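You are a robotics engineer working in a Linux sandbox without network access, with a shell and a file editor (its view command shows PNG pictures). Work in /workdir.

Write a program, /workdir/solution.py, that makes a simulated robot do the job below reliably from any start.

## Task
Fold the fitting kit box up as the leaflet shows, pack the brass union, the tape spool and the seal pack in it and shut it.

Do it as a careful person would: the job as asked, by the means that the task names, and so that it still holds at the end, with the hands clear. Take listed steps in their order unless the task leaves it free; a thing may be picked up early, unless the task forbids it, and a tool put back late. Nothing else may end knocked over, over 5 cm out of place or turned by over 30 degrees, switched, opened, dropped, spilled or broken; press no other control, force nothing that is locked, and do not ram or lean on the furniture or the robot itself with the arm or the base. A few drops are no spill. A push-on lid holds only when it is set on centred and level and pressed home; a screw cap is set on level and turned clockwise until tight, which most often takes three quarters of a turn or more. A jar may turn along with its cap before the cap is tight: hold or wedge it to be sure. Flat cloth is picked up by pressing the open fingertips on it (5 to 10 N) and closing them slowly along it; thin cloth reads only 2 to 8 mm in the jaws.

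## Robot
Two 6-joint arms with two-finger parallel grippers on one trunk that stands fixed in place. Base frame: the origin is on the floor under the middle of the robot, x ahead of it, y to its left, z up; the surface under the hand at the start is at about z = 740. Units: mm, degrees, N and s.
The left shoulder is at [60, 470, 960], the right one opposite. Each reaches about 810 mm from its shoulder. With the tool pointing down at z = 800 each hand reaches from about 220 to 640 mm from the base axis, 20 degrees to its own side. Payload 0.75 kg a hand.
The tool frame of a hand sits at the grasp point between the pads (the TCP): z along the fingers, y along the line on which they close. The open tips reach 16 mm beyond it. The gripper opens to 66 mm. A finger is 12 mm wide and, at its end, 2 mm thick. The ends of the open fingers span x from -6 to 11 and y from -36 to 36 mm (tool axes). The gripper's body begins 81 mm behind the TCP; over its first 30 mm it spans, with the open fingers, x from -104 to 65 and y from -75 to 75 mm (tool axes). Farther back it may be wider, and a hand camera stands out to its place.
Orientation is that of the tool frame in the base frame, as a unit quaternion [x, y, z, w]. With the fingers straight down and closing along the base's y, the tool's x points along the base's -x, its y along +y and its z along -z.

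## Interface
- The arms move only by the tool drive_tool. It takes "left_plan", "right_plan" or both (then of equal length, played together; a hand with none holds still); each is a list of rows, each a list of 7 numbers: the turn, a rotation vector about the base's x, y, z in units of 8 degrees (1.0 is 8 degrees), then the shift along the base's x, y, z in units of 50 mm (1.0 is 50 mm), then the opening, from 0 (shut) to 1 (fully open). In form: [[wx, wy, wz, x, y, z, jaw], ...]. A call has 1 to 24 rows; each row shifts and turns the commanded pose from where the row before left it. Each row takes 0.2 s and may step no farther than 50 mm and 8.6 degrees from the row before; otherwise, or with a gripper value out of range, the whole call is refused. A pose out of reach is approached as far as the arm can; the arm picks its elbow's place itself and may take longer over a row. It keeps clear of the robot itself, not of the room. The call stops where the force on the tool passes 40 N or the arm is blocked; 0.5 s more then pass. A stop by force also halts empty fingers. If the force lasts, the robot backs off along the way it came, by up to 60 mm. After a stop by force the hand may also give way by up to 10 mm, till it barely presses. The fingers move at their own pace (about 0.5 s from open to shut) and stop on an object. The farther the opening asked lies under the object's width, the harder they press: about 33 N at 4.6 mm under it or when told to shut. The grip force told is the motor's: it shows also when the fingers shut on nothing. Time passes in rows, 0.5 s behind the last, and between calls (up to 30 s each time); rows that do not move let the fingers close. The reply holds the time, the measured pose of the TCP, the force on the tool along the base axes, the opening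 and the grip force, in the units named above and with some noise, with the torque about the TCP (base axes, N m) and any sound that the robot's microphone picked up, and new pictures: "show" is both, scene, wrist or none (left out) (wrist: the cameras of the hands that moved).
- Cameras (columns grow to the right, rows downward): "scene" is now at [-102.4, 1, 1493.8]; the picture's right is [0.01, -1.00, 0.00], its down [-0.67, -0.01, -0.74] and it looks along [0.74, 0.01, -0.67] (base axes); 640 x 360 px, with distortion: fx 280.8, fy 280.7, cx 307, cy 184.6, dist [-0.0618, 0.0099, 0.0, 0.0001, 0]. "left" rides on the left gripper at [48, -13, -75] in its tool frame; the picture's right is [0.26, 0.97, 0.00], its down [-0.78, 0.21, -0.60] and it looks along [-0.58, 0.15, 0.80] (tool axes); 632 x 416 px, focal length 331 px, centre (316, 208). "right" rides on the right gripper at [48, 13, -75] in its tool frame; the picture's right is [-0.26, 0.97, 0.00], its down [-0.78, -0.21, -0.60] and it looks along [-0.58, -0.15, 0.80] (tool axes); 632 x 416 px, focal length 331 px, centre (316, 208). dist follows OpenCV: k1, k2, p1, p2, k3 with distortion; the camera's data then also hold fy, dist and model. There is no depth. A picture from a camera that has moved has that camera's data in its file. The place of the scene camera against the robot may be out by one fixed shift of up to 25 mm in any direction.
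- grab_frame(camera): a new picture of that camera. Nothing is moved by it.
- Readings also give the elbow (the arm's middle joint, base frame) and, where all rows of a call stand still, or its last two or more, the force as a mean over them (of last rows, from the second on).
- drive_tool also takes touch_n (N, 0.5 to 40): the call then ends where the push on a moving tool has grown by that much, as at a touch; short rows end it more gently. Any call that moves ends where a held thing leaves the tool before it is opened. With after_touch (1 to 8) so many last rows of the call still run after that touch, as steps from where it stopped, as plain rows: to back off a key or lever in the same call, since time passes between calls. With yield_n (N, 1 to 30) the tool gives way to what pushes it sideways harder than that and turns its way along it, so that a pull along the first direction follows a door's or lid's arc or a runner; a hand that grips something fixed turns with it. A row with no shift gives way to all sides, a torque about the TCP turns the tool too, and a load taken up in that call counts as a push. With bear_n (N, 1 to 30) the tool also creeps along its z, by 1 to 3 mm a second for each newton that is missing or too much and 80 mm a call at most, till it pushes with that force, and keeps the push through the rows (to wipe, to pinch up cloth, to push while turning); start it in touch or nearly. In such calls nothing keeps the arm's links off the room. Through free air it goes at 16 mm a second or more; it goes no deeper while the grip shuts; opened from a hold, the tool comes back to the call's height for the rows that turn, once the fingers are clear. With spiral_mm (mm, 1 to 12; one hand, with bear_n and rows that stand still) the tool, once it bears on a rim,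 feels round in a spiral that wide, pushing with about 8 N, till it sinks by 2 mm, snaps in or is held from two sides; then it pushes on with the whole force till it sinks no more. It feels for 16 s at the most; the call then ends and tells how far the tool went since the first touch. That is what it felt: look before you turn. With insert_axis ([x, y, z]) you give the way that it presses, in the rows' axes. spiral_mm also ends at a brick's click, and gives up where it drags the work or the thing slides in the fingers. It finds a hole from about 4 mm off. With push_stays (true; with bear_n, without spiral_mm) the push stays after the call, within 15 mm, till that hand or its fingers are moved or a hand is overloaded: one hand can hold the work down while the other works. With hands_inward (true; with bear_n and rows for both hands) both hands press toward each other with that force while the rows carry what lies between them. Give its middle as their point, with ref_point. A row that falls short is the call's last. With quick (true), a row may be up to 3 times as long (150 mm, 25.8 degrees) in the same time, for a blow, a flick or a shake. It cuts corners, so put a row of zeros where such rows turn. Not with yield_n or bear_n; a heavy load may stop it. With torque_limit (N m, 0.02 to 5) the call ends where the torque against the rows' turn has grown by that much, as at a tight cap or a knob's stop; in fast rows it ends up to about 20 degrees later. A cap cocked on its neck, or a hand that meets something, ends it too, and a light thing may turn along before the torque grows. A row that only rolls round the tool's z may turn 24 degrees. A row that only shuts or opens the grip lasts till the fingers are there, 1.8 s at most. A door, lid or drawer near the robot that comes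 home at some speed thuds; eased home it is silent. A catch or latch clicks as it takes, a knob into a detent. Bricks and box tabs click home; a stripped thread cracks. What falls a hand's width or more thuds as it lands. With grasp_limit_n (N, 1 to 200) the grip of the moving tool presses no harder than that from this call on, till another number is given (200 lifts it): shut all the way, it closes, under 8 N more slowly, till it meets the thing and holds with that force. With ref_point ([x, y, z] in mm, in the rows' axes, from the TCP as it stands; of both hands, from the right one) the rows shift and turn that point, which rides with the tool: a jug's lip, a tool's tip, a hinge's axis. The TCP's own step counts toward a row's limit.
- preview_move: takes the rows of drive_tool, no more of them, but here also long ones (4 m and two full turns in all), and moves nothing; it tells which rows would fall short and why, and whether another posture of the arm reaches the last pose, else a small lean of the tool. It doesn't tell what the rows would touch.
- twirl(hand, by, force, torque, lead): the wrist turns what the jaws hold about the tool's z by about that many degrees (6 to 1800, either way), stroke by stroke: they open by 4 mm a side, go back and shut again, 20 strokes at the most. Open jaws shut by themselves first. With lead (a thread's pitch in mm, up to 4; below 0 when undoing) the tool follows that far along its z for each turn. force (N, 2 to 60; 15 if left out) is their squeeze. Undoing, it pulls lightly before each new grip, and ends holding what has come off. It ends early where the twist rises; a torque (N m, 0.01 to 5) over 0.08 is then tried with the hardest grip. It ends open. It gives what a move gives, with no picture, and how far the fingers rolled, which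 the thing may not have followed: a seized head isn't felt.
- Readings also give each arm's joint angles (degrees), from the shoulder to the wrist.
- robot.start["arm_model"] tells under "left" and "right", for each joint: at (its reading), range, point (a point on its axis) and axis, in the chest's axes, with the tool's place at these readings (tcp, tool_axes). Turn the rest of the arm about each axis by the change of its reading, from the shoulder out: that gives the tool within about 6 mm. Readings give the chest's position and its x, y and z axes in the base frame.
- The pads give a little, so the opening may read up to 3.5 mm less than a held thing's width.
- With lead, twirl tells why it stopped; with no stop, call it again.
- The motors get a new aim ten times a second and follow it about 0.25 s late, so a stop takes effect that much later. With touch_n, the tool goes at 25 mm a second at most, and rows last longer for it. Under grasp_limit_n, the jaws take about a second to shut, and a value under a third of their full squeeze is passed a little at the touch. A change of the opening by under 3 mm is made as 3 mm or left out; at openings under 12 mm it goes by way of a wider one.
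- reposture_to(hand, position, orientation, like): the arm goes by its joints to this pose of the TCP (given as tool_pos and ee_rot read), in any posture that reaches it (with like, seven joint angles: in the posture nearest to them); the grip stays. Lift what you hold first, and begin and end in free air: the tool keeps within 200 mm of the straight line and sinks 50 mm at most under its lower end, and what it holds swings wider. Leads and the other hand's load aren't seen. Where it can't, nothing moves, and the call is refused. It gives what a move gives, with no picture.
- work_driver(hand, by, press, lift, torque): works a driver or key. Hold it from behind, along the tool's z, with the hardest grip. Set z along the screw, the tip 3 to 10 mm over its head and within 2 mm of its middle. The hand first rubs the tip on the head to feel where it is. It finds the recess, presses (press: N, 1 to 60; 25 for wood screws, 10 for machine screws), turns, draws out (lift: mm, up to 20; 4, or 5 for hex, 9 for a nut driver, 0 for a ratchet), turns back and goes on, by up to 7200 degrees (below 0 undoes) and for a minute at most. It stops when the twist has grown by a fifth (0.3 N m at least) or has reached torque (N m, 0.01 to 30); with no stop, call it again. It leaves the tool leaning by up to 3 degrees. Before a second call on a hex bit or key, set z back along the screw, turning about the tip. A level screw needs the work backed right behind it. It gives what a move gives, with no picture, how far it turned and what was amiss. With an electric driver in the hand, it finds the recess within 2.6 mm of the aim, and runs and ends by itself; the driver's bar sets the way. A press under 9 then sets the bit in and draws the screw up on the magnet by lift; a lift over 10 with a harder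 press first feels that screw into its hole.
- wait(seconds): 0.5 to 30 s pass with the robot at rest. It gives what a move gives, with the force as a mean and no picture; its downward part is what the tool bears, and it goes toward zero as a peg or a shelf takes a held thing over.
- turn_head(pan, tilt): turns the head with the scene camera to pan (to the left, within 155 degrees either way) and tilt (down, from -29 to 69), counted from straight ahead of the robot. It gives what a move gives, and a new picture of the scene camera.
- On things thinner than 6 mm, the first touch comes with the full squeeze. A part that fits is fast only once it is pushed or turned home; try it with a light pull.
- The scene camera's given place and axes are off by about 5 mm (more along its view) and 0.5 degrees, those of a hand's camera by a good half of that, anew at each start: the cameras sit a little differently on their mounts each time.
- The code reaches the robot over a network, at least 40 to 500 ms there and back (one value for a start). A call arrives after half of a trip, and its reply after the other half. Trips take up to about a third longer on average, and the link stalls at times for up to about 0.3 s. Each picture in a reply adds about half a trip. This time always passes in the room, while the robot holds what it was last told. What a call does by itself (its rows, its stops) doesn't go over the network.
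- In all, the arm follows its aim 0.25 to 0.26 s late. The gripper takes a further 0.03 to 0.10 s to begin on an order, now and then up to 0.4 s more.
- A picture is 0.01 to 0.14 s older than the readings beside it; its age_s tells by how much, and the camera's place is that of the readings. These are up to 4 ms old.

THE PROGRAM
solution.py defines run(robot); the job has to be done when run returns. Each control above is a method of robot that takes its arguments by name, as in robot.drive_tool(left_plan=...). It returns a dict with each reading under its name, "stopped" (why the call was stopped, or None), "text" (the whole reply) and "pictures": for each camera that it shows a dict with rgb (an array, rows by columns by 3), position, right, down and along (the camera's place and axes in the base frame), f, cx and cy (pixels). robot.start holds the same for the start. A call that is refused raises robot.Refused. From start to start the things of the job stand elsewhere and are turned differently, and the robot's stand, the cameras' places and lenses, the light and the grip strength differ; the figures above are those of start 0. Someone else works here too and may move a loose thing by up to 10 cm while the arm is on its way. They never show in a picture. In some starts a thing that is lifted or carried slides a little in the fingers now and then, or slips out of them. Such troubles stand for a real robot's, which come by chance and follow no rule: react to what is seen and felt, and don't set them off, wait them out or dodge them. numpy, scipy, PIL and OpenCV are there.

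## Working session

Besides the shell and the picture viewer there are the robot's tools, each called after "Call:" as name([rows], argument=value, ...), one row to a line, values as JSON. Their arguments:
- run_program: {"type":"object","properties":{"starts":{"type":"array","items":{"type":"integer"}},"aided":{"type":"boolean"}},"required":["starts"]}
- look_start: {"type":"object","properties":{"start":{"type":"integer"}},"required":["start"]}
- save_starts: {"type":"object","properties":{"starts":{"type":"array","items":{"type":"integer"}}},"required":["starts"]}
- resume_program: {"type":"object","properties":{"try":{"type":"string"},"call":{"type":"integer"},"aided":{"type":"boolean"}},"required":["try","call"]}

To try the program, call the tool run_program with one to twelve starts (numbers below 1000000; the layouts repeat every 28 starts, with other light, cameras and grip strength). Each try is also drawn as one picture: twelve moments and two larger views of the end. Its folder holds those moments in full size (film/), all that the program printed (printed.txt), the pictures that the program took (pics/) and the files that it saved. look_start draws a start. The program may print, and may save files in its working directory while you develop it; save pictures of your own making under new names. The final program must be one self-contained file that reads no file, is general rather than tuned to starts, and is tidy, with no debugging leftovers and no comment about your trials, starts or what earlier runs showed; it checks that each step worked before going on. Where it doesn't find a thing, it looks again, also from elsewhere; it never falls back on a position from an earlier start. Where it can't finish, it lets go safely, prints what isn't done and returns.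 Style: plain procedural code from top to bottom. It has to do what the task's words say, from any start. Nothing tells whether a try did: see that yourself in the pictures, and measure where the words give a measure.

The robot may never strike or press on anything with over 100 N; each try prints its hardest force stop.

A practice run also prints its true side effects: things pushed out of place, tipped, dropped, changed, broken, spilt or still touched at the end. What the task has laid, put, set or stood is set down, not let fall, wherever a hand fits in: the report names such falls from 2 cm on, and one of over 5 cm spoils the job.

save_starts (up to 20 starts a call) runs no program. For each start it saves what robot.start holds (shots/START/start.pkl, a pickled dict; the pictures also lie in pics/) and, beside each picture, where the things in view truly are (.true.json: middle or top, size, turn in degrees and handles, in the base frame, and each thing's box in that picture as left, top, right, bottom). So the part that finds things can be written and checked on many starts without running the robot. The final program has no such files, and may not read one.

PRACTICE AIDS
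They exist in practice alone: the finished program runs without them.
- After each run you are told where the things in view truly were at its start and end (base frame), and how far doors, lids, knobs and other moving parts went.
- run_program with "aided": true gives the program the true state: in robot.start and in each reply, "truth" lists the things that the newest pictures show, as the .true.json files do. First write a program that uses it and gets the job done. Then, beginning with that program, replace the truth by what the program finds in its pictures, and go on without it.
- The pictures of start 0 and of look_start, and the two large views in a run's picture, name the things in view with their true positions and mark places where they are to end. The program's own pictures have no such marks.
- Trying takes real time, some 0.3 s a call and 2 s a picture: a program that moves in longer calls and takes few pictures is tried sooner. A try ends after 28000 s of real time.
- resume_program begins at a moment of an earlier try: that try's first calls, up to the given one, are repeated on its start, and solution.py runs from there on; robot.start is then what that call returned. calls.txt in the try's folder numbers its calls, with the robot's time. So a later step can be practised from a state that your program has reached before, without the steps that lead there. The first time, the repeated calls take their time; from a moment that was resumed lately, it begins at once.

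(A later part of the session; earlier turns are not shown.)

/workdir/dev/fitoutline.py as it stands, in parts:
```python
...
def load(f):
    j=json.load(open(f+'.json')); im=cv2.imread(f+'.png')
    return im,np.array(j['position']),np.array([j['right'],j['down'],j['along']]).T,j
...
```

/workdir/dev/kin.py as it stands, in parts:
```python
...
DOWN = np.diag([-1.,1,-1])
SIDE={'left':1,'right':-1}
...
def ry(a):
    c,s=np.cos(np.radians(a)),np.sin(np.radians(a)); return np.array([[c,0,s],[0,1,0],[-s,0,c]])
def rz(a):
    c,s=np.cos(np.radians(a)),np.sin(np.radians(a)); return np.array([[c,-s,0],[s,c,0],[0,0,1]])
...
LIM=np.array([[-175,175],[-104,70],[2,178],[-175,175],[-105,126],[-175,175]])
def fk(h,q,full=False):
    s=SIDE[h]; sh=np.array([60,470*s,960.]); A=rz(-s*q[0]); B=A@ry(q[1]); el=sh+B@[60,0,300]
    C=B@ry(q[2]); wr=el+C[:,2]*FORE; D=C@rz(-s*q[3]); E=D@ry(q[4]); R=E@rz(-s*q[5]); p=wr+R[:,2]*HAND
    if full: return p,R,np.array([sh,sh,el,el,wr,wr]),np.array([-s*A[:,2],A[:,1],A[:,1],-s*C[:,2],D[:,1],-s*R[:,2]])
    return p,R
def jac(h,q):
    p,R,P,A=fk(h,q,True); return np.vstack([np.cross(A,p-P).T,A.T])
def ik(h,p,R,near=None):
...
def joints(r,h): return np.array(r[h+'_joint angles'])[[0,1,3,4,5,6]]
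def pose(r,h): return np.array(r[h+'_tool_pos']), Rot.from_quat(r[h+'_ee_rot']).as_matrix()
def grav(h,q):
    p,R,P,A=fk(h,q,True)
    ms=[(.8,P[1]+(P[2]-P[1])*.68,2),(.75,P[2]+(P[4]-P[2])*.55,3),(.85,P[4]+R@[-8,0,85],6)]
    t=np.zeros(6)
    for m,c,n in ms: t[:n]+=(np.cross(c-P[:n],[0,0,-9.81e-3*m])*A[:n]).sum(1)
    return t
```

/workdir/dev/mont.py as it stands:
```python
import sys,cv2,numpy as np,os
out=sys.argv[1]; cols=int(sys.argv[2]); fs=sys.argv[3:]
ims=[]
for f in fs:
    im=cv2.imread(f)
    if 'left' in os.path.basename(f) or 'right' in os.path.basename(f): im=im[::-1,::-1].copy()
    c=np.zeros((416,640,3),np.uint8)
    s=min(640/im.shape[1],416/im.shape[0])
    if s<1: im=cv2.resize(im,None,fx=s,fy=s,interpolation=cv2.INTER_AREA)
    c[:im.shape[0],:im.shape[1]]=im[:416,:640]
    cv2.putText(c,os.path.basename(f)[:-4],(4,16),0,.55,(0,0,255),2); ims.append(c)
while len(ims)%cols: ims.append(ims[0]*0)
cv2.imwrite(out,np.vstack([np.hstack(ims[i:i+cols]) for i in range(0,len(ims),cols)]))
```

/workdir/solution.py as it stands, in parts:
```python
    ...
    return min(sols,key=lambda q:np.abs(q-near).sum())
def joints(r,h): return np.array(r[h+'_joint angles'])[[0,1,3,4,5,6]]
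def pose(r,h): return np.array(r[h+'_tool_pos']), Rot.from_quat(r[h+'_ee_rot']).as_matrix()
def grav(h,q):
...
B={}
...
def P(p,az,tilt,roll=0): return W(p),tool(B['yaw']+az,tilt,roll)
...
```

```bash
cd /workdir && head -8 runs/010_start13/printed.txt
```

```text
 8.1 f   r:[-10.8 35.7 3.8] err[-0.8 0.7 -0.2] F[-2. -4.3 19.9] g0 box[ 0.2 -0.3 1. ] 0 t0 
 14.5 l   l:[136.6 -24.4 2. ] err[0.6 0.6 1.5] F[ 3.5 -6.2 8.1] g66 box[ 0.2 -0.3 1. ] 0 t0 
 16.6 f   l:[132.2 -23. 1.4] err[1.2 2. 1.4] F[17.7 -7.2 8.8] g66 box[ 0.2 -0.3 1. ] 0 t0 
 18.0 a10  l:[ 71.3 -39.5 10.5] err[-60.7 -14.5 1.7] F[-4. 4.9 -6.1] g66 box[-0.8 -0.1 1. ] -1 t0 
 19.4 a20  l:[ 73.2 -40.7 15.5] err[-56.7 -15.7 -2. ] F[-0.1 1.3 -5.7] g66 box[-0.8 -0.1 1. ] -1 t0 
 20.8 a30  l:[ 70.6 -41. 22.4] err[-55.8 -16. -3.3] F[ 0.7 -0.8 -4.9] g66 box[-0.8 -0.1 1. ] -1 t0 
 22.2 a40  l:[ 73.1 -40.6 29. ] err[-48.4 -15.6 -4.2] F[ 0.5 -0. -4.7] g66 box[-0.6 0.9 1. ] -1 t0 
 23.6 a50  l:[ 81.3 -36.8 32.8] err[-34.2 -11.8 -4.2] F[ 0.5 -1.1 -6. ] g66 box[-0.6 0.9 1. ] -1 t0 
```

```bash
cd /workdir && mkdir -p dev/old && mv dev/e[1-5].py dev/mot.py dev/exp.py dev/old/ && cat > dev/mot.py <<'E'
FRICTION=np.array([.17,.68,.45,.12,.15,.28]); SAG=np.array([0,.15,.16,.75,.3,0])
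KP=np.array([43,265,227,10,37,10.])
S={'log':[]}
ARM={}
BOX={'t':np.zeros(3),'R':np.eye(3)}
def init(robot):
    S['robot']=robot; S['r']=robot.start
    for h in SIDE:
        q=qread(h); pc,Rc=fk(h,q-SAG*grav(h,q))
        ARM[h]=dict(cmd=(pc,DOWN),off=np.zeros(6),slack=np.zeros(6),jaw=1.,q=q,force=np.zeros(3),tip=np.array([5,0,16.]),queue=[],last=None)
def qread(h):
    q=ik(h,*pose(S['r'],h),joints(S['r'],h))
    return joints(S['r'],h) if q is None else q
def true_pose(h): return fk(h,qread(h)+ARM[h]['off'])
def tool(az,tilt,roll=0): return rz(az)@ry(-tilt)@DOWN@rz(roll)
def in_box(p,R): return BOX['R'].T@(p-BOX['t']),BOX['R'].T@R
def tip_at(h,tip=None,aim=False):
    A=ARM[h]; p,R=in_box(*fk(h,(A['q'] if aim else qread(h))+A['off']))
    return p+R@(np.array(A['tip'] if tip is None else tip)*[1,A['jaw'],1]),R
def queue_row(h,q,jaw,force):
    A=ARM[h]; A['slack']=np.clip(A['slack']+(q-A['q'])*4,-FRICTION,FRICTION)
    tau=jac(h,q).T@np.r_[force,np.cross(fk(h,q)[1]@(A['tip']*[1,jaw,1]),force)]/1000
    A.update(q=q,jaw=jaw,force=force)
    A['queue'].append((*fk(h,q-SAG*grav(h,q)+A['slack']+np.degrees(tau/KP)),jaw))
def way(h,p=None,R=None,tip=None,jaw=None,force=None,mm=30,deg=6,rows=1):
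    A=ARM[h]
    if tip is not None: A['tip']=np.array(tip,float)
    p0,R0=tip_at(h,aim=True); j0,f0=A['jaw'],A['force']
    p=p0 if p is None else np.array(p,float); R=R0 if R is None else R
    jaw=j0 if jaw is None else jaw; f=f0 if force is None else BOX['R']@np.array(force,float)
    w=Rot.from_matrix(R@R0.T).as_rotvec()
    n=int(np.ceil(max(np.linalg.norm(p-p0)/mm,np.degrees(np.linalg.norm(w))/deg,rows)))
    for t in np.arange(1,n+1)/n:
        Rt=BOX['R']@Rot.from_rotvec(w*t).as_matrix()@R0; j=j0+(jaw-j0)*t
        q=ik(h,BOX['t']+BOX['R']@(p0+(p-p0)*t)-Rt@(A['tip']*[1,j,1]),Rt,A['q']+A['off'])
        if q is None or (q<LIM[:,0]).any() or (q>LIM[:,1]).any() or abs(q-A['off']-A['q']).max()>60: raise ValueError(f'{h} out of reach {p0+(p-p0)*t} {q} {A["q"]}')
        queue_row(h,q-A['off'],j,f0+(f-f0)*t)
def swing(h,p,R,tip=None,jaw=None,mm=40,deg=8):
    A=ARM[h]
    if tip is not None: A['tip']=np.array(tip,float)
    jaw=A['jaw'] if jaw is None else jaw; R=BOX['R']@R
    q1=ik(h,BOX['t']+BOX['R']@np.array(p,float)-R@(A['tip']*[1,jaw,1]),R)
    if q1 is None: raise ValueError(f'{h} out of reach {p}')
    q0=A['q']; q1=q1-A['off']; P=[fk(h,q0+(q1-q0)*t) for t in np.linspace(0,1,11)]
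    n=int(10*max(max(np.linalg.norm(b[0]-a[0])/mm,np.degrees(Rot.from_matrix(b[1]@a[1].T).magnitude())/deg) for a,b in zip(P,P[1:])))+1
    for t in np.arange(1,n+1)/n: queue_row(h,q0+(q1-q0)*t,jaw,np.zeros(3))
def go(hold=0,**kw):
    hands=[h for h in SIDE if ARM[h]['queue']]; rows={h:[] for h in hands}
    for i in range(max(len(ARM[h]['queue']) for h in hands)+hold):
        step={}
        for h in hands:
            A=ARM[h]; p,R,j=A['queue'][min(i,len(A['queue'])-1)]
            step[h]=(Rot.from_matrix(R@A['cmd'][1].T).as_rotvec(degrees=True),p-A['cmd'][0],j); A['cmd']=(p,R)
        n=int(max(max(np.linalg.norm(w)/8.5,np.linalg.norm(d)/49.5) for w,d,j in step.values()))+1
        for h,(w,d,j) in step.items(): rows[h]+=[[*(w/8/n),*(d/50/n),j]]*n
    for h in hands: ARM[h]['queue']=[]
    for i in range(0,len(rows[hands[0]]),24):
        S['r']=r=S['robot'].drive_tool(**{h+'_plan':v[i:i+24] for h,v in rows.items()},**kw); S['calls']=S.get('calls',0)+1
        extra=[l for l in r['text'].split('\n') if l and not l.startswith(('left_','right_','time','chest','head','left joints','right joints','truth'))]
        if extra: print('TEXT',extra)
        if r['stopped']: print('STOP',r['stopped']); break
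    S['log'].append((S['calls'],{h:dict(ARM[h]) for h in SIDE},dict(BOX)))
    return r
E
cat > dev/exp.py <<'E'
import pickle,base64
np.set_printoptions(linewidth=200,suppress=True,precision=1)
def setbox():
    T={x['name']:x for x in S['r']['truth']}; A=[0j]; B=[complex(*T['fitting kit box']['centre'][:2])]
    for n,p in {'front wall':-81.5j,'back wall':81.5j,'right side':81.5,'left side':-81.5}.items():
        if 'fitting kit box '+n in T: A.append(p); B.append(complex(*T['fitting kit box '+n]['pivot'][:2]))
    A=np.array(A);B=np.array(B); z=((B-B.mean())*np.conj(A-A.mean())).sum()+3000*np.exp(1j*np.radians(T['fitting kit box']['yaw'])); z/=abs(z); c=B.mean()-z*A.mean()
    BOX['t']=np.array([c.real,c.imag,740.]); BOX['R']=rz(np.degrees(np.angle(z)))
SH={'inner wall':'iw','wall top':'wt','front wall':'fw','right front ear':'rfe','left front ear':'lfe','right back ear':'rbe','left back ear':'lbe','right side':'rs','left side':'ls','right lid wing':'rw','left lid wing':'lw','back wall':'bw','lid':'lid','lid flap':'fl'}
ANG={}
def st(tag,hands='',only=None):
    r=S['r']; s=f"#{S.get('calls',0)} {tag}"; f=lambda v:' '.join(f'{x:.0f}' for x in v)
    for h in SIDE:
        if h[0] in hands:
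            p,R=tip_at(h); pa,Ra=tip_at(h,aim=True)
            s+=f" {h[0]}:{p} e[{f(p-pa)}] r[{f(Rot.from_matrix(R@Ra.T).as_rotvec(degrees=True))}] F[{f(BOX['R'].T@r[h+'_wrist_force'])}] g{r[h+'_grip_width']:.0f}"
    for x in r.get('truth',[]):
        if x['name']=='fitting kit box':
            d=BOX['R'].T@(x['centre']-BOX['t']); y=(x['yaw']-np.degrees(np.arctan2(BOX['R'][1,0],BOX['R'][0,0]))+180)%360-180
            if max(abs(d[0]),abs(d[1]),abs(d[2]-1),abs(y),x['tilt'])>1.4: s+=f" box[{f(d)}] {y:.0f} t{x['tilt']}"
        if 'now' in x:
            k=SH[x['name'][16:]]
            if abs(x['now']-ANG.get(k,0))>.7: s+=f" {k}={x['now']:.0f}"; ANG[k]=x['now']
    print(' '.join(s.split()))
def pic(*cams):
    for c in cams: S['robot'].grab_frame(camera=c); S['calls']=S.get('calls',0)+1
def wait(t): S['r']=S['robot'].wait(seconds=t); S['calls']+=1
OFF13={'left':[0.14,0.07,-0.06,-0.42,0.11,-4.33],'right':[0.03,-0.58,0.45,0.9,-0.88,5.17]}
def begin13(robot):
    init(robot)
    for h in SIDE: ARM[h]['off']=np.array(OFF13[h])
    if STATE:
        S['calls'],a,b=pickle.loads(base64.b64decode(STATE)); ARM.update(a); BOX.update(b)
    else: setbox()
def cam_tool(h):
    s=SIDE[h]; return np.array([48.4,-12.8*s,-74.5]),np.array([[.256*s,.9667,0],[-.776,.2055*s,-.596],[-.576,.1525*s,.803]]).T
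def savelog(): pickle.dump(S['log'],open('log.pkl','wb'))
def run(robot):
    begin13(robot)
    try: main()
    finally: savelog()
E
cat > dev/mk.sh <<'E'
#!/bin/bash
# mk.sh experiment.py [rundir call]
cd /workdir; cat dev/kin.py dev/mot.py dev/exp.py dev/steps.py $1 > solution.py
python3 - "$2" "$3" >> solution.py <<'P'
import sys,pickle,base64
if sys.argv[1]:
    L=[x for x in pickle.load(open(f'runs/{sys.argv[1]}/log.pkl','rb')) if x[0]<=int(sys.argv[2])]; x=L[-1]
    print('STATE=',base64.b64encode(pickle.dumps((int(sys.argv[2]),)+x[1:])))
else: print('STATE=None')
P
E
cat > dev/steps.py <<'E'
CORNER=(10,0,16)
def cs(a): return np.cos(np.radians(a)),np.sin(np.radians(a))
def hold(h,p,R,press=22):
    swing(h,np.add(p,[0,0,80]),R,CORNER,0); way(h,np.add(p,[0,0,8]),mm=25); way(h,p,mm=4); way(h,force=(0,0,-press)); go(1)
def unhold(h,up=90):
    way(h,force=(0,0,0)); way(h,tip_at(h,aim=True)[0]+[0,0,up],mm=25)
def side_edge(m,a,y=0):
    c,s=cs(a); r=51 if a<=90 else 38
    return np.array([m*(81.5+r*c+1.5*s),y,1.5+r*s-1.5*c-(np.interp(a,[0,10,40,90],[0,0,2,13]) if a<=90 else 0)])
def side_step(m,a,F=12,N=3,mm=4):
    c,s=cs(a); H=np.interp(a,[15,35,60,90],[F,F*.65,N*1.3,N]); V=N*c if a>90 else 0
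    if a>90: H=N*s
    way('left',side_edge(m,a),force=(-m*H,0,V),mm=mm); n=len(ARM['left']['queue'])-len(ARM['right']['queue']); way('right',force=(m*H*.8,0,-22),rows=n)
def side_start(m,F=12):
    R=tool(90,35); T=(10,33*m*np.sign(R[0,1]),16)
    swing('left',(m*140,0,70),R,T,1); way('left',(m*139,0,8),mm=25); way('left',(m*138,0,0),force=(0,0,-6),mm=3); go(1); st('down','l')
    way('left',(m*131,0,0),force=(-m*3,0,-6),mm=3); way('right',force=(m*2,0,-22),rows=3); go(); st('in','l')
    way('left',force=(-m*F,0,-3),rows=2); way('right',force=(m*F*.8,0,-22),rows=2); go(); st('push','l')
def side_back(m):
    way('left',(m*118,0,32),force=(0,0,0),mm=12); way('right',force=(0,0,-22),rows=2); go(); st('back','l')
E
cat > dev/e6.py <<'E'
def main():
    hold('right',(-40,5,3),tool(-110,48)); st('hold','r')
    m=1; side_start(m)
    for a in (10,20,30,45,60,75,90): side_step(m,a); go(); st(f'a{a}','l')
    side_back(m)
    side_step(m,90,mm=10); go(); wait(8); st('waited','l'); side_back(m)
    for top in (105,120,135):
        side_step(m,90,mm=10); side_step(m,top); go(); st(f'a{top}','l')
        if top==135: pic('left','scene')
        side_back(m)
    wait(20); st('later')
E
chmod +x dev/mk.sh; dev/mk.sh dev/e6.py
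```

```text
(no output)
```

Call:
run_program(starts=[13], aided=true)

```text
start 13: the program ran to its end; ended at 73 s after 25 calls; force stops 0; side effects: none; picture: runs/011_start13/film.png
truly, at the start (base frame, mm): fitting kit box middle [434.0, 18.0, 741.0], turned -168.0 degrees; brass union middle [547.0, 306.0, 752.0], turned -64.0 degrees; fitting kit box inside top [435.0, 16.0, 743.0], turned -168.0 degrees; tape spool middle [466.0, 386.0, 749.0], turned 74.0 degrees; seal pack middle [347.0, -353.0, 751.0], turned 55.0 degrees; fitting kit box right back ear middle [351.0, -109.0, 741.0], turned to 0.0 degrees (shut 90.0, open 0.0); fitting kit box right front ear middle [308.0, 101.0, 741.0], turned to -0.0 degrees (shut 90.0, open 0.0); fitting kit box right lid wing middle [383.0, -210.0, 741.0], turned to 0.0 degrees (shut 90.0, open 0.0); fitting kit box inner wall middle [401.0, 179.0, 741.0], turned to -0.0 degrees (shut 90.0, open 0.0); fitting kit box wall top middle [407.0, 151.0, 741.0], turned to -0.0 degrees (shut 90.0, open 0.0); fitting kit box right side middle [329.0, -4.0, 741.0], turned to -0.0 degrees (shut 90.0, open 0.0); fitting kit box front wall middle [412.0, 123.0, 741.0], turned to -0.0 degrees (shut 90.0, open 0.0); fitting kit box back wall middle [456.0, -87.0, 741.0], turned to -0.0 degrees (shut 90.0, open 0.0); fitting kit box lid middle [477.0, -187.0, 741.0], turned to 0.0 degrees (shut 90.0, open 0.0); fitting kit box left front ear middle [517.0, 145.0, 741.0], turned to -0.0 degrees (shut 90.0, open 0.0); fitting kit box lid flap middle [497.0, -283.0, 741.0], turned to 0.0 degrees (shut 90.0, open 0.0)
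truly, at the end (base frame, mm): fitting kit box middle [435.0, 18.0, 741.0], turned -168.0 degrees; brass union middle [547.0, 306.0, 752.0], turned -64.0 degrees; seal pack middle [347.0, -353.0, 751.0], turned 55.0 degrees; fitting kit box left side middle [540.0, 40.0, 742.0], turned to 0.1 degrees (shut 90.0, open 0.0); fitting kit box left back ear middle [561.0, -65.0, 742.0], turned to 0.1 degrees (shut 90.0, open 0.0); fitting kit box right side middle [330.0, -4.0, 742.0], turned to 1.0 degrees (shut 90.0, open 0.0); fitting kit box back wall middle [457.0, -87.0, 742.0], turned to 0.0 degrees (shut 90.0, open 0.0); fitting kit box right back ear middle [352.0, -108.0, 742.0], turned to 0.1 degrees (shut 90.0, open 0.0); fitting kit box right front ear middle [308.0, 101.0, 742.0], turned to -0.0 degrees (shut 90.0, open 0.0); fitting kit box left lid wing middle [573.0, -170.0, 742.0], turned to 0.0 degrees (shut 90.0, open 0.0); fitting kit box left front ear middle [518.0, 145.0, 742.0], turned to 0.0 degrees (shut 90.0, open 0.0); fitting kit box lid middle [478.0, -187.0, 742.0], turned to -0.0 degrees (shut 90.0, open 0.0); fitting kit box front wall middle [413.0, 123.0, 742.0], turned to 0.0 degrees (shut 90.0, open 0.0); fitting kit box right lid wing middle [384.0, -210.0, 742.0], turned to -0.0 degrees (shut 90.0, open 0.0); box leaflet middle [742.0, -37.0, 873.0], turned -81.0 degrees; fitting kit box wall top middle [407.0, 151.0, 742.0], turned to -0.0 degrees (shut 90.0, open 0.0)
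truly, parts that move: fitting kit box right back ear turns from 90 (shut) to 0 (open) degrees: 0 at the start, 0 to 0.1 on the way, 0.1 at the end; fitting kit box right front ear turns from 90 (shut) to 0 (open) degrees: -0 at the start, -0 to -0 on the way, -0 at the end; fitting kit box right lid wing turns from 90 (shut) to 0 (open) degrees: 0 at the start, 0 to 0 on the way, -0 at the end; fitting kit box inner wall turns from 90 (shut) to 0 (open) degrees: -0 at the start, -0 to -0 on the way, -0 at the end; fitting kit box wall top turns from 90 (shut) to 0 (open) degrees: -0 at the start, -0 to -0 on the way, -0 at the end; fitting kit box right side turns from 90 (shut) to 0 (open) degrees: -0 at the start, -0 to 1 on the way, 1 at the end; fitting kit box front wall turns from 90 (shut) to 0 (open) degrees: -0 at the start, -0 to -0 on the way, 0 at the end; fitting kit box back wall turns from 90 (shut) to 0 (open) degrees: -0 at the start, -0 to 0.1 on the way, 0 at the end
#2 hold r:[-44.9 13.1 3.7] e[-5 8 1] r[5 5 4] F[1 1 29] g0
#3 down l:[136. -1.3 -0.4] e[-2 -1 -0] r[0 2 -2] F[4 -9 16] g65
#4 in l:[132.6 -0.4 -0.4] e[2 -0 -0] r[-0 2 -3] F[10 -8 11] g66
TEXT ['stops so far: 1', 'stopped in row 2 (left hand): the arm was blocked (hand on something outside); the commanded pose is now the measured one']
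STOP stopped in row 2 (left hand): the arm was blocked (hand on something outside); the commanded pose is now the measured one
#5 push l:[132.1 -0.3 -0.4] e[1 -0 -0] r[-0 2 -3] F[0 -4 2] g66
TEXT ['stops so far: 1']
#6 a10 l:[132.8 2.7 14.6] e[1 3 6] r[1 2 -2] F[-3 7 -7] g66 rs=1
TEXT ['stops so far: 1']
#7 a20 l:[135.8 2.8 21.4] e[6 3 5] r[1 2 -2] F[-1 3 -6] g66
TEXT ['stops so far: 1']
#8 a30 l:[147.5 7.4 28.9] e[21 7 5] r[1 1 -4] F[0 -1 -6] g66
TEXT ['stops so far: 1']
#9 a45 l:[158.5 12.4 36.5] e[40 12 3] r[1 0 -6] F[-1 -2 -6] g66
TEXT ['stops so far: 1']
#10 a60 l:[164.8 17.5 44.5] e[57 17 6] r[0 -1 -7] F[0 -2 -2] g66
TEXT ['stops so far: 1']
#11 a75 l:[162.9 18.4 44. ] e[67 18 3] r[0 -1 -8] F[4 -8 2] g66
TEXT ['stops so far: 1']
#12 a90 l:[153.5 18.5 43.1] e[70 19 4] r[0 -1 -9] F[5 -9 4] g66
TEXT ['stops so far: 1']
#13 back l:[209.9 25.4 35.6] e[92 25 4] r[0 -2 -11] F[-3 9 -4] g66
TEXT ['stops so far: 1']
#15 waited l:[149.9 17.6 43.1] e[67 18 4] r[0 -2 -8] F[2 -6 1] g66
TEXT ['stops so far: 1']
#16 back l:[209.1 24. 33.6] e[91 24 2] r[0 -2 -11] F[-3 10 -5] g66
TEXT ['stops so far: 1']
#17 a105 l:[143.3 17.5 40.3] e[70 18 2] r[-0 -1 -9] F[5 -8 4] g66
TEXT ['stops so far: 1']
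#18 back l:[210.7 22.9 34.1] e[93 23 2] r[-0 -2 -11] F[-3 10 -5] g66
TEXT ['stops so far: 1']
#19 a120 l:[137.1 16.7 36.2] e[73 17 1] r[-0 -1 -10] F[6 -9 3] g66
TEXT ['stops so far: 1']
#20 back l:[209.1 25.9 33.8] e[91 26 2] r[-0 -3 -10] F[-2 10 -6] g66
TEXT ['stops so far: 1']
#21 a135 l:[132.4 16.6 29.9] e[77 17 0] r[-1 -1 -10] F[5 -8 3] g66
TEXT ['stops so far: 1']
#24 back l:[207.4 24.4 33.1] e[89 24 1] r[-0 -3 -11] F[-3 9 -6] g66
#25 later
```

```bash
cd /workdir && python3 - <<'E'
s=open('dev/mot.py').read()
s=s.replace("""        extra=[l for l in r['text'].split('\\n') if l and not l.startswith(('left_',""","""        extra=[l for l in r['text'].split('\\n') if l and not l.startswith(('stop','left_',""")
s=s.replace("""        if r['stopped']: print('STOP',r['stopped']); break
""","""        if r['stopped']:
            print('STOP',r['stopped'])
            for h in hands: ARM[h].update(cmd=pose(r,h),q=qread(h),force=np.zeros(3),slack=np.zeros(6))
            break
""")
open('dev/mot.py','w').write(s)
s=open('dev/steps.py').read()
s=s.replace("way(h,p,mm=4); way(h,force=(0,0,-press)); go(1)","way(h,p,force=(0,0,-3),mm=3); way(h,force=(0,0,-press),rows=5); go()").replace('F=12','F=8.5')
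open('dev/steps.py','w').write(s)
E
cat > dev/e7.py <<'E'
def lookpose(h,eye,at,up):
    a=np.array(at,float)-eye; a/=np.linalg.norm(a); d=np.array(up,float); d-=a*(a@d); d/=np.linalg.norm(d)
    tc,Rc=cam_tool(h); R=np.array([np.cross(d,a),d,a]).T@Rc.T; R=Rot.from_matrix(R).as_matrix()
    return eye-R@tc,R
def main():
    keep=dict(BOX); BOX.update(t=np.zeros(3),R=np.eye(3))
    swing('left',*lookpose('left',np.array([420,170,1010.]),(400,-110,1000),(0,0,1)),(0,0,0),1)
    for roll,jaw in ((0,1),(90,1),(90,0),(-90,0)):
        swing('right',(400,-110,900),tool(0,0,roll),(0,0,0),jaw); go(2); pic('left'); S['log'][-1]+=(true_pose('right'),true_pose('left'),S['calls'])
    BOX.update(keep)
    swing('right',(0,200,200),tool(-126,20),jaw=0); go()
    m=-1; R=tool(90,20); sg=np.sign(R[0,1])*m; I=(10,-33*sg,16); O=(10,33*sg,16)
    R0=ry(m*3)@R
    swing('left',(m*72,0,70),R0,I,1); way('left',(m*72,0,10),mm=25); way('left',(m*72,0,3),force=(0,0,-3),mm=3); way('left',force=(0,0,-20),rows=5); go(); st('down','l'); print(tip_at('left',O)[0])
    w=S['r']['left_grip_width']
    queue_row('left',ARM['left']['q'],1,ARM['left']['force']); p,Rr,j=ARM['left']['queue'][-1]; ARM['left']['queue']=[(p,Rr,0)]*3; go(grasp_limit_n=10); st('pinch','l'); print(S['r']['left_grip_force'])
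    for th in (5,10,15,20,28,36):
        ARM['left']['jaw']=S['r']['left_grip_width']/66
        way('left',(m*72,0,3),ry(m*(3-th))@R,deg=3); ARM['left']['queue']=[(p,Rr,0) for p,Rr,j in ARM['left']['queue']]; go(); st(f'th{th}','l')
    pic('left','scene')
    way('left',jaw=1,rows=2); way('left',force=(0,0,0),rows=2); way('left',(m*72,0,100)); go(grasp_limit_n=200); st('rel')
    swing('left',(140,-30,100),tool(90,35)); go()
    setbox()
    hold('right',(-45,15,3),tool(-122,40)); st('hold','r')
    m=1; side_start(m)
    for a in (10,20,30,45,60,75,90): side_step(m,a); go(); st(f'a{a}','l')
    side_back(m)
    side_step(m,90,mm=10); go(); wait(8); st('waited','l'); side_back(m)
    for top in (105,120,135):
        side_step(m,90,mm=10); side_step(m,top); go(); st(f'a{top}','l')
        if top==135: pic('left','scene')
        side_back(m)
    wait(20); st('later')
E
sed -i 's/def side_edge(m,a,y=0)/def side_edge(m,a,y=-10)/; s/(m\*140,0,70)/(m*140,-10,70)/; s/(m\*139,0,8)/(m*139,-10,8)/; s/(m\*138,0,0)/(m*138,-10,0)/; s/(m\*131,0,0)/(m*131,-10,0)/; s/(m\*118,0,32)/(m*118,-10,32)/' dev/steps.py; dev/mk.sh dev/e7.py
```

```text
(no output)
```

Call:
run_program(starts=[13], aided=true)

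```text
start 13: the program crashed; ended at 20 s after 10 calls; force stops 0; side effects: none; picture: runs/012_start13/film.png
truly, at the start (base frame, mm): fitting kit box middle [434.0, 18.0, 741.0], turned -168.0 degrees; brass union middle [547.0, 306.0, 752.0], turned -64.0 degrees; fitting kit box inside top [435.0, 16.0, 743.0], turned -168.0 degrees; tape spool middle [466.0, 386.0, 749.0], turned 74.0 degrees; seal pack middle [347.0, -353.0, 751.0], turned 55.0 degrees; fitting kit box right back ear middle [351.0, -109.0, 741.0], turned to 0.0 degrees (shut 90.0, open 0.0); fitting kit box right front ear middle [308.0, 101.0, 741.0], turned to -0.0 degrees (shut 90.0, open 0.0); fitting kit box right lid wing middle [383.0, -210.0, 741.0], turned to 0.0 degrees (shut 90.0, open 0.0); fitting kit box inner wall middle [401.0, 179.0, 741.0], turned to -0.0 degrees (shut 90.0, open 0.0); fitting kit box wall top middle [407.0, 151.0, 741.0], turned to -0.0 degrees (shut 90.0, open 0.0); fitting kit box right side middle [329.0, -4.0, 741.0], turned to -0.0 degrees (shut 90.0, open 0.0); fitting kit box front wall middle [412.0, 123.0, 741.0], turned to -0.0 degrees (shut 90.0, open 0.0); fitting kit box back wall middle [456.0, -87.0, 741.0], turned to -0.0 degrees (shut 90.0, open 0.0); fitting kit box lid middle [477.0, -187.0, 741.0], turned to 0.0 degrees (shut 90.0, open 0.0); fitting kit box left front ear middle [517.0, 145.0, 741.0], turned to -0.0 degrees (shut 90.0, open 0.0); fitting kit box lid flap middle [497.0, -283.0, 741.0], turned to 0.0 degrees (shut 90.0, open 0.0)
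truly, at the end (base frame, mm): fitting kit box middle [434.0, 18.0, 741.0], turned -168.0 degrees; brass union middle [547.0, 306.0, 752.0], turned -64.0 degrees; fitting kit box inside top [435.0, 16.0, 743.0], turned -168.0 degrees; tape spool middle [466.0, 386.0, 749.0], turned 74.0 degrees; seal pack middle [347.0, -353.0, 751.0], turned 55.0 degrees; fitting kit box lid middle [477.0, -187.0, 741.0], turned to 0.0 degrees (shut 90.0, open 0.0); fitting kit box back wall middle [456.0, -87.0, 741.0], turned to -0.0 degrees (shut 90.0, open 0.0); fitting kit box left lid wing middle [572.0, -171.0, 741.0], turned to 0.0 degrees (shut 90.0, open 0.0); fitting kit box right lid wing middle [383.0, -210.0, 741.0], turned to 0.0 degrees (shut 90.0, open 0.0); fitting kit box lid flap middle [497.0, -283.0, 741.0], turned to 0.0 degrees (shut 90.0, open 0.0); fitting kit box left back ear middle [561.0, -65.0, 741.0], turned to 0.0 degrees (shut 90.0, open 0.0); fitting kit box right back ear middle [351.0, -109.0, 741.0], turned to 0.0 degrees (shut 90.0, open 0.0); fitting kit box front wall middle [412.0, 123.0, 741.0], turned to -0.0 degrees (shut 90.0, open 0.0); fitting kit box wall top middle [407.0, 151.0, 741.0], turned to -0.0 degrees (shut 90.0, open 0.0); fitting kit box inner wall middle [401.0, 179.0, 741.0], turned to -0.0 degrees (shut 90.0, open 0.0); fitting kit box right front ear middle [308.0, 101.0, 741.0], turned to -0.0 degrees (shut 90.0, open 0.0)
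truly, parts that move: fitting kit box right back ear turns from 90 (shut) to 0 (open) degrees: 0 at the start, 0 to 0 on the way, 0 at the end; fitting kit box right front ear turns from 90 (shut) to 0 (open) degrees: -0 at the start, -0 to -0 on the way, -0 at the end; fitting kit box right lid wing turns from 90 (shut) to 0 (open) degrees: 0 at the start, 0 to 0 on the way, 0 at the end; fitting kit box inner wall turns from 90 (shut) to 0 (open) degrees: -0 at the start, -0 to -0 on the way, -0 at the end; fitting kit box wall top turns from 90 (shut) to 0 (open) degrees: -0 at the start, -0 to -0 on the way, -0 at the end; fitting kit box right side turns from 90 (shut) to 0 (open) degrees: -0 at the start, -0 to -0 on the way, -0 at the end; fitting kit box front wall turns from 90 (shut) to 0 (open) degrees: -0 at the start, -0 to -0 on the way, -0 at the end; fitting kit box back wall turns from 90 (shut) to 0 (open) degrees: -0 at the start, -0 to -0 on the way, -0 at the end
Traceback (most recent call last):
  File "solution.py", line 144, in run
    try: main()
         ~~~~^^
  File "solution.py", line 179, in main
    swing('left',(m*72,0,70),R0,I,1); way('left',(m*72,0,10),mm=25); way('left',(m*72,0,3),force=(0,0,-3),mm=3); way('left',force=(0,0,-20),rows=5); go(); st('down','l'); print(tip_at('left',O)[0])
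                                      ~~~^^^^^^^^^^^^^^^^^^^^^^^^^^
  File "solution.py", line 74, in way
    if q is None or (q<LIM[:,0]).any() or (q>LIM[:,1]).any() or abs(q-A['off']-A['q']).max()>60: raise ValueError(f'{h} out of reach {p0+(p-p0)*t} {q} {A["q"]}')
                                                                                                 ^^^^^^^^^^^^^^^^^^^^^^^^^^^^^^^^^^^^^^^^^^^^^^^^^^^^^^^^^^^^^^^^
ValueError: left out of reach [-72.   0.  10.] [ 37.6  70.6  28.9  16.3  67.8 -44.6] [ 37.5  68.7  28.7  16.5  69.6 -39.7]
```

```bash
cd /workdir && ls runs/012_start13/pics | grep png; python3 dev/mont.py tmp/a.png 2 runs/012_start13/pics/00[1-9]_left.png runs/012_start13/pics/01*_left.png 2>&1 | tail -1; python3 -c "
import pickle
s=pickle.load(open('shots/13/start.pkl','rb'))
print([(j['range']) for j in s['arm_model']['left']['joints']])"
```

```text
000_left.png
000_right.png
000_scene.png
002_left.png
005_left.png
007_left.png
011_left.pngTraceback (most recent call last):
  File "<string>", line 4, in <module>
    print([(j['range']) for j in s['arm_model']['left']['joints']])
                                 ~~~~~~~~~~~~~~~~~~~~~~^^^^^^^^^^
KeyError: 'joints'
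```

View /workdir/tmp/a.png

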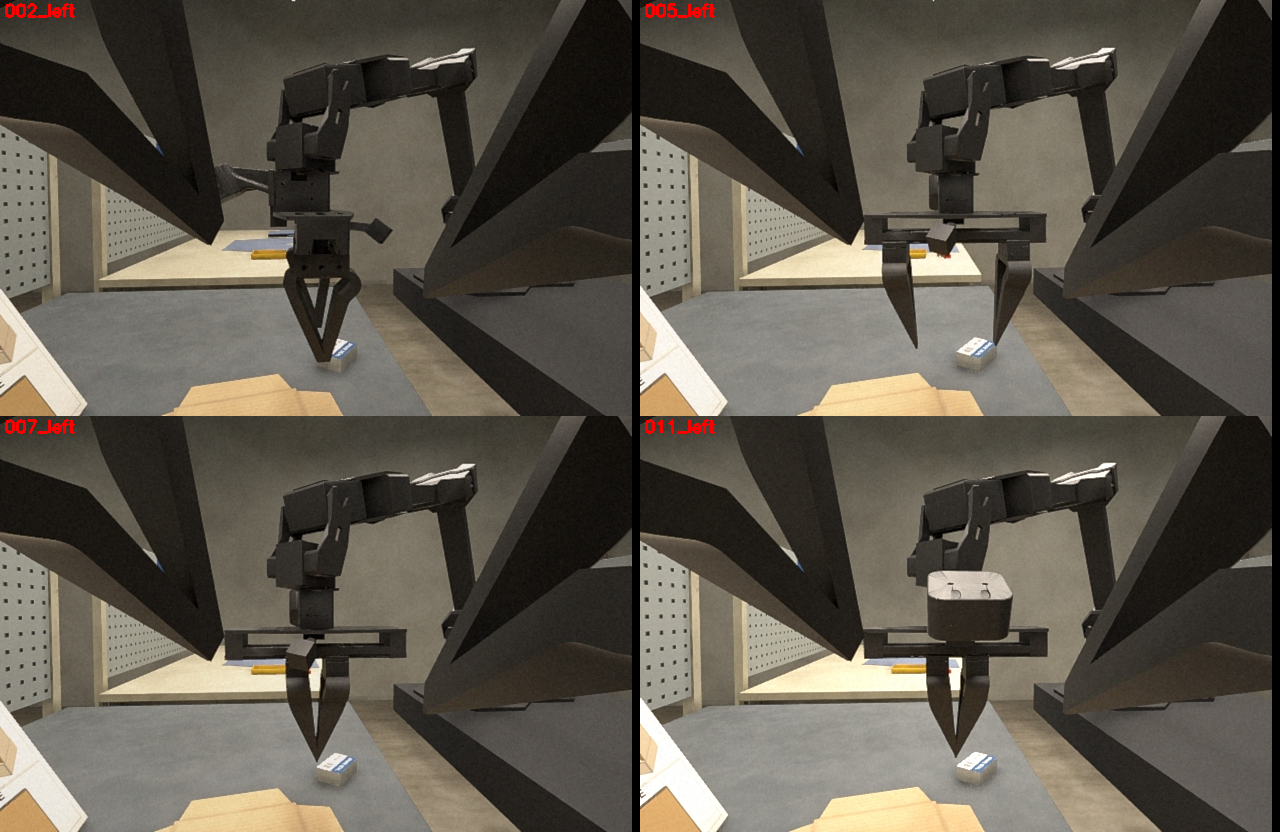

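```bash
cd /workdir && python3 -c "
import pickle
s=pickle.load(open('shots/13/start.pkl','rb'))
print(s['arm_model']['left'])"; cat runs/012_start13/calls.txt
```

```text
{'at': [49.98, 6.05, 0.0, 83.25, 0.03, 91.87, 49.76], 'range': [[-175.0, 175.0], [-104.0, 70.0], [0.0, 0.0], [2.0, 178.0], [-175.0, 175.0], [-105.0, 126.0], [-175.0, 175.0]], 'point': [[60.0, 470.0, -48.1], [60.0, 470.0, 0.0], [60.0, 470.0, 0.0], [118.4, 400.4, 292.0], [247.0, 247.3, 294.5], [311.4, 170.7, 295.7], [309.9, 172.3, 191.0]], 'axis': [[0.0, 0.0, -1.0], [0.7658, 0.6431, 0.0], [0.0, 0.0, 0.0], [0.7658, 0.6431, 0.0], [-0.6431, 0.7657, -0.0122], [0.7658, 0.6431, -0.0005], [0.0135, -0.0154, 0.9998]], 'slides': [False, False, False, False, False, False, False], 'tcp': [308.7, 173.8, 96.0], 'tool_axes': [[-0.9999, 0.003, 0.0128], [0.0032, 0.9999, 0.0154], [-0.0127, 0.0154, -0.9998]]}
1 4.7 s drive_tool
2 5.0 s grab_frame
3 8.7 s drive_tool
4 9.0 s grab_frame
5 10.9 s drive_tool
6 11.2 s grab_frame
7 16.9 s drive_tool
8 17.9 s drive_tool
9 18.2 s grab_frame
10 20.1 s drive_tool
```

```bash
cd /workdir && cat > dev/dry.py <<'E'
"""dry run of solution.py on an ideal robot: reach and hand-hand clearance"""
import sys,pickle,numpy as np,runpy,io,contextlib
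from scipy.spatial import cKDTree
from scipy.spatial.transform import Rotation as Rot
def boxpts(x,y,z,s=7):
    g=[np.linspace(a,b,max(2,int(abs(b-a)/s)+1)) for a,b in (x,y,z)]; P=np.stack(np.meshgrid(*g,indexing='ij'),-1); m=np.zeros(P.shape[:3],bool)
    m[[0,-1]]=m[:,[0,-1]]=m[:,:,[0,-1]]=True; return P[m]
def handpts(side,jaw):
    P=[boxpts((-17,28),(-75,75),(-105,-78)),boxpts((42,68),(-15*side-13,-15*side+13),(-98,-72)),boxpts((-38,16),(-18,18),(-145,-105)),boxpts((-106,-36),(-27,27),(-150,-95)),boxpts((-30,30),(-35,35),(-225,-145))]
    for z in np.arange(16,-78,-5.):
        x=[np.interp(-z,[-16,50,78],v) for v in ([0,-18,-17],[10,35,28])]; y=[np.interp(-z,[-16,50,78],v) for v in ([0,3,3],[1.5,23,23])]
        F=boxpts(x,y,(z,z),5)+[0,33*jaw,0]; P+=[F,F*[1,-1,1]]
    return np.vstack(P)
def main(start=13,file='solution.py',quiet=True):
    G=runpy.run_path(file); G=G['run'].__globals__; s=pickle.load(open(f'/workdir/shots/{start}/start.pkl','rb'))
    import json
    s['truth']=json.load(open(f'/workdir/shots/{start}/pics/000_scene.true.json'))['things']
    ARM=G['ARM']; hist={'left':[],'right':[]}; cur={}; qr=G['queue_row']; n=[0]
    def queue_row(h,q,jaw,force): qr(h,q,jaw,force); hist[h].append((q,jaw))
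    G['queue_row']=queue_row; G['savelog']=lambda:0
    class R:
        start=s
        class Refused(Exception): pass
        def reply(self):
            r=dict(s); r['text']=''
            for h in ARM:
                q=ARM[h]['q']; p,M=G['fk'](h,q); r[h+'_tool_pos']=p; r[h+'_ee_rot']=Rot.from_matrix(M).as_quat(); r[h+'_joint angles']=np.insert(q,2,0); r[h+'_grip_width']=66*ARM[h]['jaw']
            return r
        def drive_tool(self,**k):
            n[0]+=1; best=(999,0); low=999; plat=999; reach=0; q1=-99
            for h in ARM: cur.setdefault(h,(ARM[h]['q'],ARM[h]['jaw']))
            for i in range(max(map(len,hist.values()))):
                P={}
                for h in ARM:
                    if i<len(hist[h]): cur[h]=hist[h][i]
                    q,j=cur[h]; p,M,J,_=G['fk'](h,q+ARM[h]['off'],True); H=handpts(G['SIDE'][h],j); P[h]=H@M.T+p
                    low=min(low,P[h][H[:,2]<-40,2].min()-740); reach=max(reach,np.linalg.norm(J[4]-J[0])); q1=max(q1,q[1])
                    plat=min(plat,np.linalg.norm(np.maximum(P[h][:,[0,2]]-[G.get('PLAT',215),835],0),axis=1).min())
                    P[h]=np.vstack([P[h]]+[J[4]+(J[2]-J[4])*t+d for t in np.linspace(0,1,15) for d in np.vstack([np.eye(3),-np.eye(3)])*28])
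                d=cKDTree(P['left']).query(P['right'])[0].min(); best=min(best,(d,i))
            for h in hist: hist[h].clear()
            if best[0]<25 or low<10 or plat<15 or reach>592 or q1>66: print(f'call {n[0]} hands {best[0]:.0f}@{best[1]} low {low:.0f} platform {plat:.0f} reach {reach:.0f} q1 {q1:.0f}',file=sys.stderr)
            return self.reply()
        def wait(self,**k): n[0]+=1; return self.reply()
        def grab_frame(self,**k): n[0]+=1; return s
    with contextlib.redirect_stdout(io.StringIO() if quiet else sys.stdout): G['run'](R())
    print('dry ok',n[0],'calls')
if __name__=='__main__': main(int(sys.argv[1]) if len(sys.argv)>1 else 13)
E
python3 - <<'E'
s=open('/workdir/dev/e7.py').read()
a=s.index("    keep=dict"); b=s.index("    swing('right',(0,200,200)")
s=s[:a]+s[b:]
s=s.replace("R=tool(90,20)","R=tool(90,35)").replace("(140,-30,100),tool(90,35)","(140,-30,100),tool(90,35),CORNER")
open('/workdir/dev/e7.py','w').write(s)
E
dev/mk.sh dev/e7.py; python3 dev/dry.py
```

```text
dry ok 37 callscall 29 hands 20@6 low 33 platform 55 reach 522 q1 54
call 31 hands 11@8 low 33 platform 55 reach 522 q1 54
call 32 hands 20@0 low 33 platform 47 reach 522 q1 54
call 33 hands 5@11 low 33 platform 55 reach 522 q1 54
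call 36 hands 14@0 low 33 platform 47 reach 522 q1 54
```

Call:
run_program(starts=[13], aided=true)

```text
start 13: the program crashed; ended at 22 s after 8 calls; force stops 0; side effects: kit box is still touched; picture: runs/013_start13/film.png
truly, at the start (base frame, mm): fitting kit box middle [434.0, 18.0, 741.0], turned -168.0 degrees; brass union middle [547.0, 306.0, 752.0], turned -64.0 degrees; fitting kit box inside top [435.0, 16.0, 743.0], turned -168.0 degrees; tape spool middle [466.0, 386.0, 749.0], turned 74.0 degrees; seal pack middle [347.0, -353.0, 751.0], turned 55.0 degrees; fitting kit box right back ear middle [351.0, -109.0, 741.0], turned to 0.0 degrees (shut 90.0, open 0.0); fitting kit box right front ear middle [308.0, 101.0, 741.0], turned to -0.0 degrees (shut 90.0, open 0.0); fitting kit box right lid wing middle [383.0, -210.0, 741.0], turned to 0.0 degrees (shut 90.0, open 0.0); fitting kit box inner wall middle [401.0, 179.0, 741.0], turned to -0.0 degrees (shut 90.0, open 0.0); fitting kit box wall top middle [407.0, 151.0, 741.0], turned to -0.0 degrees (shut 90.0, open 0.0); fitting kit box right side middle [329.0, -4.0, 741.0], turned to -0.0 degrees (shut 90.0, open 0.0); fitting kit box front wall middle [412.0, 123.0, 741.0], turned to -0.0 degrees (shut 90.0, open 0.0); fitting kit box back wall middle [456.0, -87.0, 741.0], turned to -0.0 degrees (shut 90.0, open 0.0); fitting kit box lid middle [477.0, -187.0, 741.0], turned to 0.0 degrees (shut 90.0, open 0.0); fitting kit box left front ear middle [517.0, 145.0, 741.0], turned to -0.0 degrees (shut 90.0, open 0.0); fitting kit box lid flap middle [497.0, -283.0, 741.0], turned to 0.0 degrees (shut 90.0, open 0.0)
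truly, at the end (base frame, mm): fitting kit box middle [436.0, 23.0, 741.0], turned -168.0 degrees; brass union middle [547.0, 306.0, 752.0], turned -64.0 degrees; fitting kit box inside top [436.0, 22.0, 743.0], turned -168.0 degrees; tape spool middle [466.0, 386.0, 749.0], turned 74.0 degrees; seal pack middle [347.0, -353.0, 751.0], turned 55.0 degrees; fitting kit box left side middle [541.0, 45.0, 742.0], turned to 0.3 degrees (shut 90.0, open 0.0); fitting kit box left front ear middle [518.0, 150.0, 742.0], turned to 0.2 degrees (shut 90.0, open 0.0); fitting kit box left back ear middle [562.0, -59.0, 742.0], turned to 0.3 degrees (shut 90.0, open 0.0); fitting kit box front wall middle [414.0, 128.0, 742.0], turned to 0.1 degrees (shut 90.0, open 0.0); fitting kit box back wall middle [458.0, -82.0, 741.0], turned to 0.1 degrees (shut 90.0, open 0.0); fitting kit box wall top middle [408.0, 157.0, 742.0], turned to -0.0 degrees (shut 90.0, open 0.0); fitting kit box inner wall middle [402.0, 184.0, 742.0], turned to -0.0 degrees (shut 90.0, open 0.0); fitting kit box right side middle [331.0, 1.0, 742.0], turned to 0.1 degrees (shut 90.0, open 0.0); fitting kit box right front ear middle [309.0, 107.0, 742.0], turned to 0.2 degrees (shut 90.0, open 0.0); fitting kit box right back ear middle [353.0, -103.0, 742.0], turned to 0.3 degrees (shut 90.0, open 0.0); fitting kit box lid middle [479.0, -182.0, 742.0], turned to -0.1 degrees (shut 90.0, open 0.0)
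truly, parts that move: fitting kit box right back ear turns from 90 (shut) to 0 (open) degrees: 0 at the start, 0 to 0.3 on the way, 0.3 at the end; fitting kit box right front ear turns from 90 (shut) to 0 (open) degrees: -0 at the start, -0 to 0.2 on the way, 0.2 at the end; fitting kit box right lid wing turns from 90 (shut) to 0 (open) degrees: 0 at the start, 0 to 0 on the way, 0 at the end; fitting kit box inner wall turns from 90 (shut) to 0 (open) degrees: -0 at the start, -0 to -0 on the way, -0 at the end; fitting kit box wall top turns from 90 (shut) to 0 (open) degrees: -0 at the start, -0 to -0 on the way, -0 at the end; fitting kit box right side turns from 90 (shut) to 0 (open) degrees: -0 at the start, -0 to 0.1 on the way, 0.1 at the end; fitting kit box front wall turns from 90 (shut) to 0 (open) degrees: -0 at the start, -0 to 0.2 on the way, 0.1 at the end; fitting kit box back wall turns from 90 (shut) to 0 (open) degrees: -0 at the start, -0 to 0.2 on the way, 0.1 at the end
#2 down l:[-73.8 -2.2 1.6] e[-2 -2 -1] r[-4 7 -6] F[8 0 25] g66
[-139.3    4.8    6.2]
#3 pinch l:[-61.1 -3.2 0.6] e[11 -3 -2] r[-5 7 -9] F[9 -4 33] g34 box[-4 2 1] -1 t0
6.0
#4 th5 l:[-63.7 -5.4 -0.3] e[8 -5 -3] r[-4 5 -7] F[0 6 19] g0 box[-5 -1 1] 0 t0
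#5 th10 l:[-77.2 -8.7 2. ] e[-5 -9 -1] r[-2 3 -3] F[-9 10 12] g0 box[-3 -5 1] 0 t0
#6 th15 l:[-77. -8.6 2. ] e[-5 -9 -1] r[-2 1 -2] F[-9 8 15] g0 box[-3 -5 1] 0 t0
#7 th20 l:[-76.9 -8.9 2.2] e[-5 -9 -1] r[-1 -0 -1] F[-10 6 12] g0 box[-3 -5 1] 0 t0
#8 th28 l:[-76.6 -9.1 2.2] e[-5 -9 -1] r[-1 -2 1] F[-13 7 12] g0 box[-3 -5 1] 0 t0
Traceback (most recent call last):
  File "solution.py", line 144, in run
    try: main()
         ~~~~^^
  File "solution.py", line 179, in main
    way('left',(m*72,0,3),ry(m*(3-th))@R,deg=3); ARM['left']['queue']=[(p,Rr,0) for p,Rr,j in ARM['left']['queue']]; go(); st(f'th{th}','l')
    ~~~^^^^^^^^^^^^^^^^^^^^^^^^^^^^^^^^^^^^^^^^
  File "solution.py", line 74, in way
    if q is None or (q<LIM[:,0]).any() or (q>LIM[:,1]).any() or abs(q-A['off']-A['q']).max()>60: raise ValueError(f'{h} out of reach {p0+(p-p0)*t} {q} {A["q"]}')
                                                                                                 ^^^^^^^^^^^^^^^^^^^^^^^^^^^^^^^^^^^^^^^^^^^^^^^^^^^^^^^^^^^^^^^^
ValueError: left out of reach [-72.   0.   3.] [ 46.   48.7  86.4 -91.3   2.6  48.3] [ 45.1  48.6  85.4  -9.1   2.4 -28.2]
```

```bash
cd /workdir && sed -i "s/S\['log'\].append((S\['calls'\],{h:dict(ARM\[h\]) for h in SIDE},dict(BOX)))/S['log'].append((S['calls'],{h:dict(ARM[h]) for h in SIDE},dict(BOX),{k:v for k,v in r.items() if k not in ('pictures','text')}))/" dev/mot.py && sed -i 's/+x\[1:\])/+x[1:3])/' dev/mk.sh && cat > tmp/kp.py <<'E'
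import sys,pickle,glob; sys.path.insert(0,'dev')
from kin import *
np.set_printoptions(linewidth=200,suppress=True,precision=2)
X=[];Y=[];G=[]
for f in ['007_start13','008_start13','009_start13','010_start13']:
    try: L=pickle.load(open(f'runs/{f}/log.pkl','rb'))
    except Exception as e: print(e); continue
    for r,A in L:
        for h in SIDE:
            q=ik(h,*pose(r,h),joints(r,h)); qc=ik(h,*A[h]['cmd'],q)
            if q is None or qc is None: continue
            t=jac(h,q).T@np.r_[r[h+'_wrist_force'],np.array(r[h+'_wrist_torque'])*1000]/1000
            X.append(np.radians(q-qc)); Y.append(t); G.append(grav(h,q))
X=np.array(X);Y=np.array(Y);G=np.array(G); print(len(X))
for j in range(6):
    A=np.c_[X[:,j],G[:,j],np.ones(len(X))]; c=np.linalg.lstsq(A,Y[:,j],rcond=None)[0]
    print(j,c,'res',np.std(A@c-Y[:,j]).round(3),'range deg',np.degrees([X[:,j].min(),X[:,j].max()]),'tau',np.array([Y[:,j].min(),Y[:,j].max()]))
E
python3 tmp/kp.py
```

```text
Traceback (most recent call last):
  File "/workdir/tmp/kp.py", line 8, in <module>
    for r,A in L:
        ^^^
ValueError: too many values to unpack (expected 2)
```

```bash
cd /workdir && sed -i "s/    for r,A in L:/    for r,A in [x for x in L if len(x)==2]:/" tmp/kp.py && python3 tmp/kp.py
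```

```text
178
0 [76.02  0.    0.02] res 0.458 range deg [-1.85  5.83] tau [-2.97  8.49]
1 [207.48  -1.11   4.2 ] res 1.227 range deg [-2.73  2.53] tau [-17.37   4.28]
2 [205.42  -1.08   0.8 ] res 1.02 range deg [-2.2   1.62] tau [-12.87   3.48]
3 [ 4.41 -4.23  0.02] res 0.521 range deg [-2.87  2.95] tau [-0.33  2.38]
4 [85.1   0.38  0.31] res 0.68 range deg [-2.55  2.14] tau [-3.3   3.89]
5 [1.38 1.85 0.05] res 0.096 range deg [-3.55  2.92] tau [-0.15  0.37]
```

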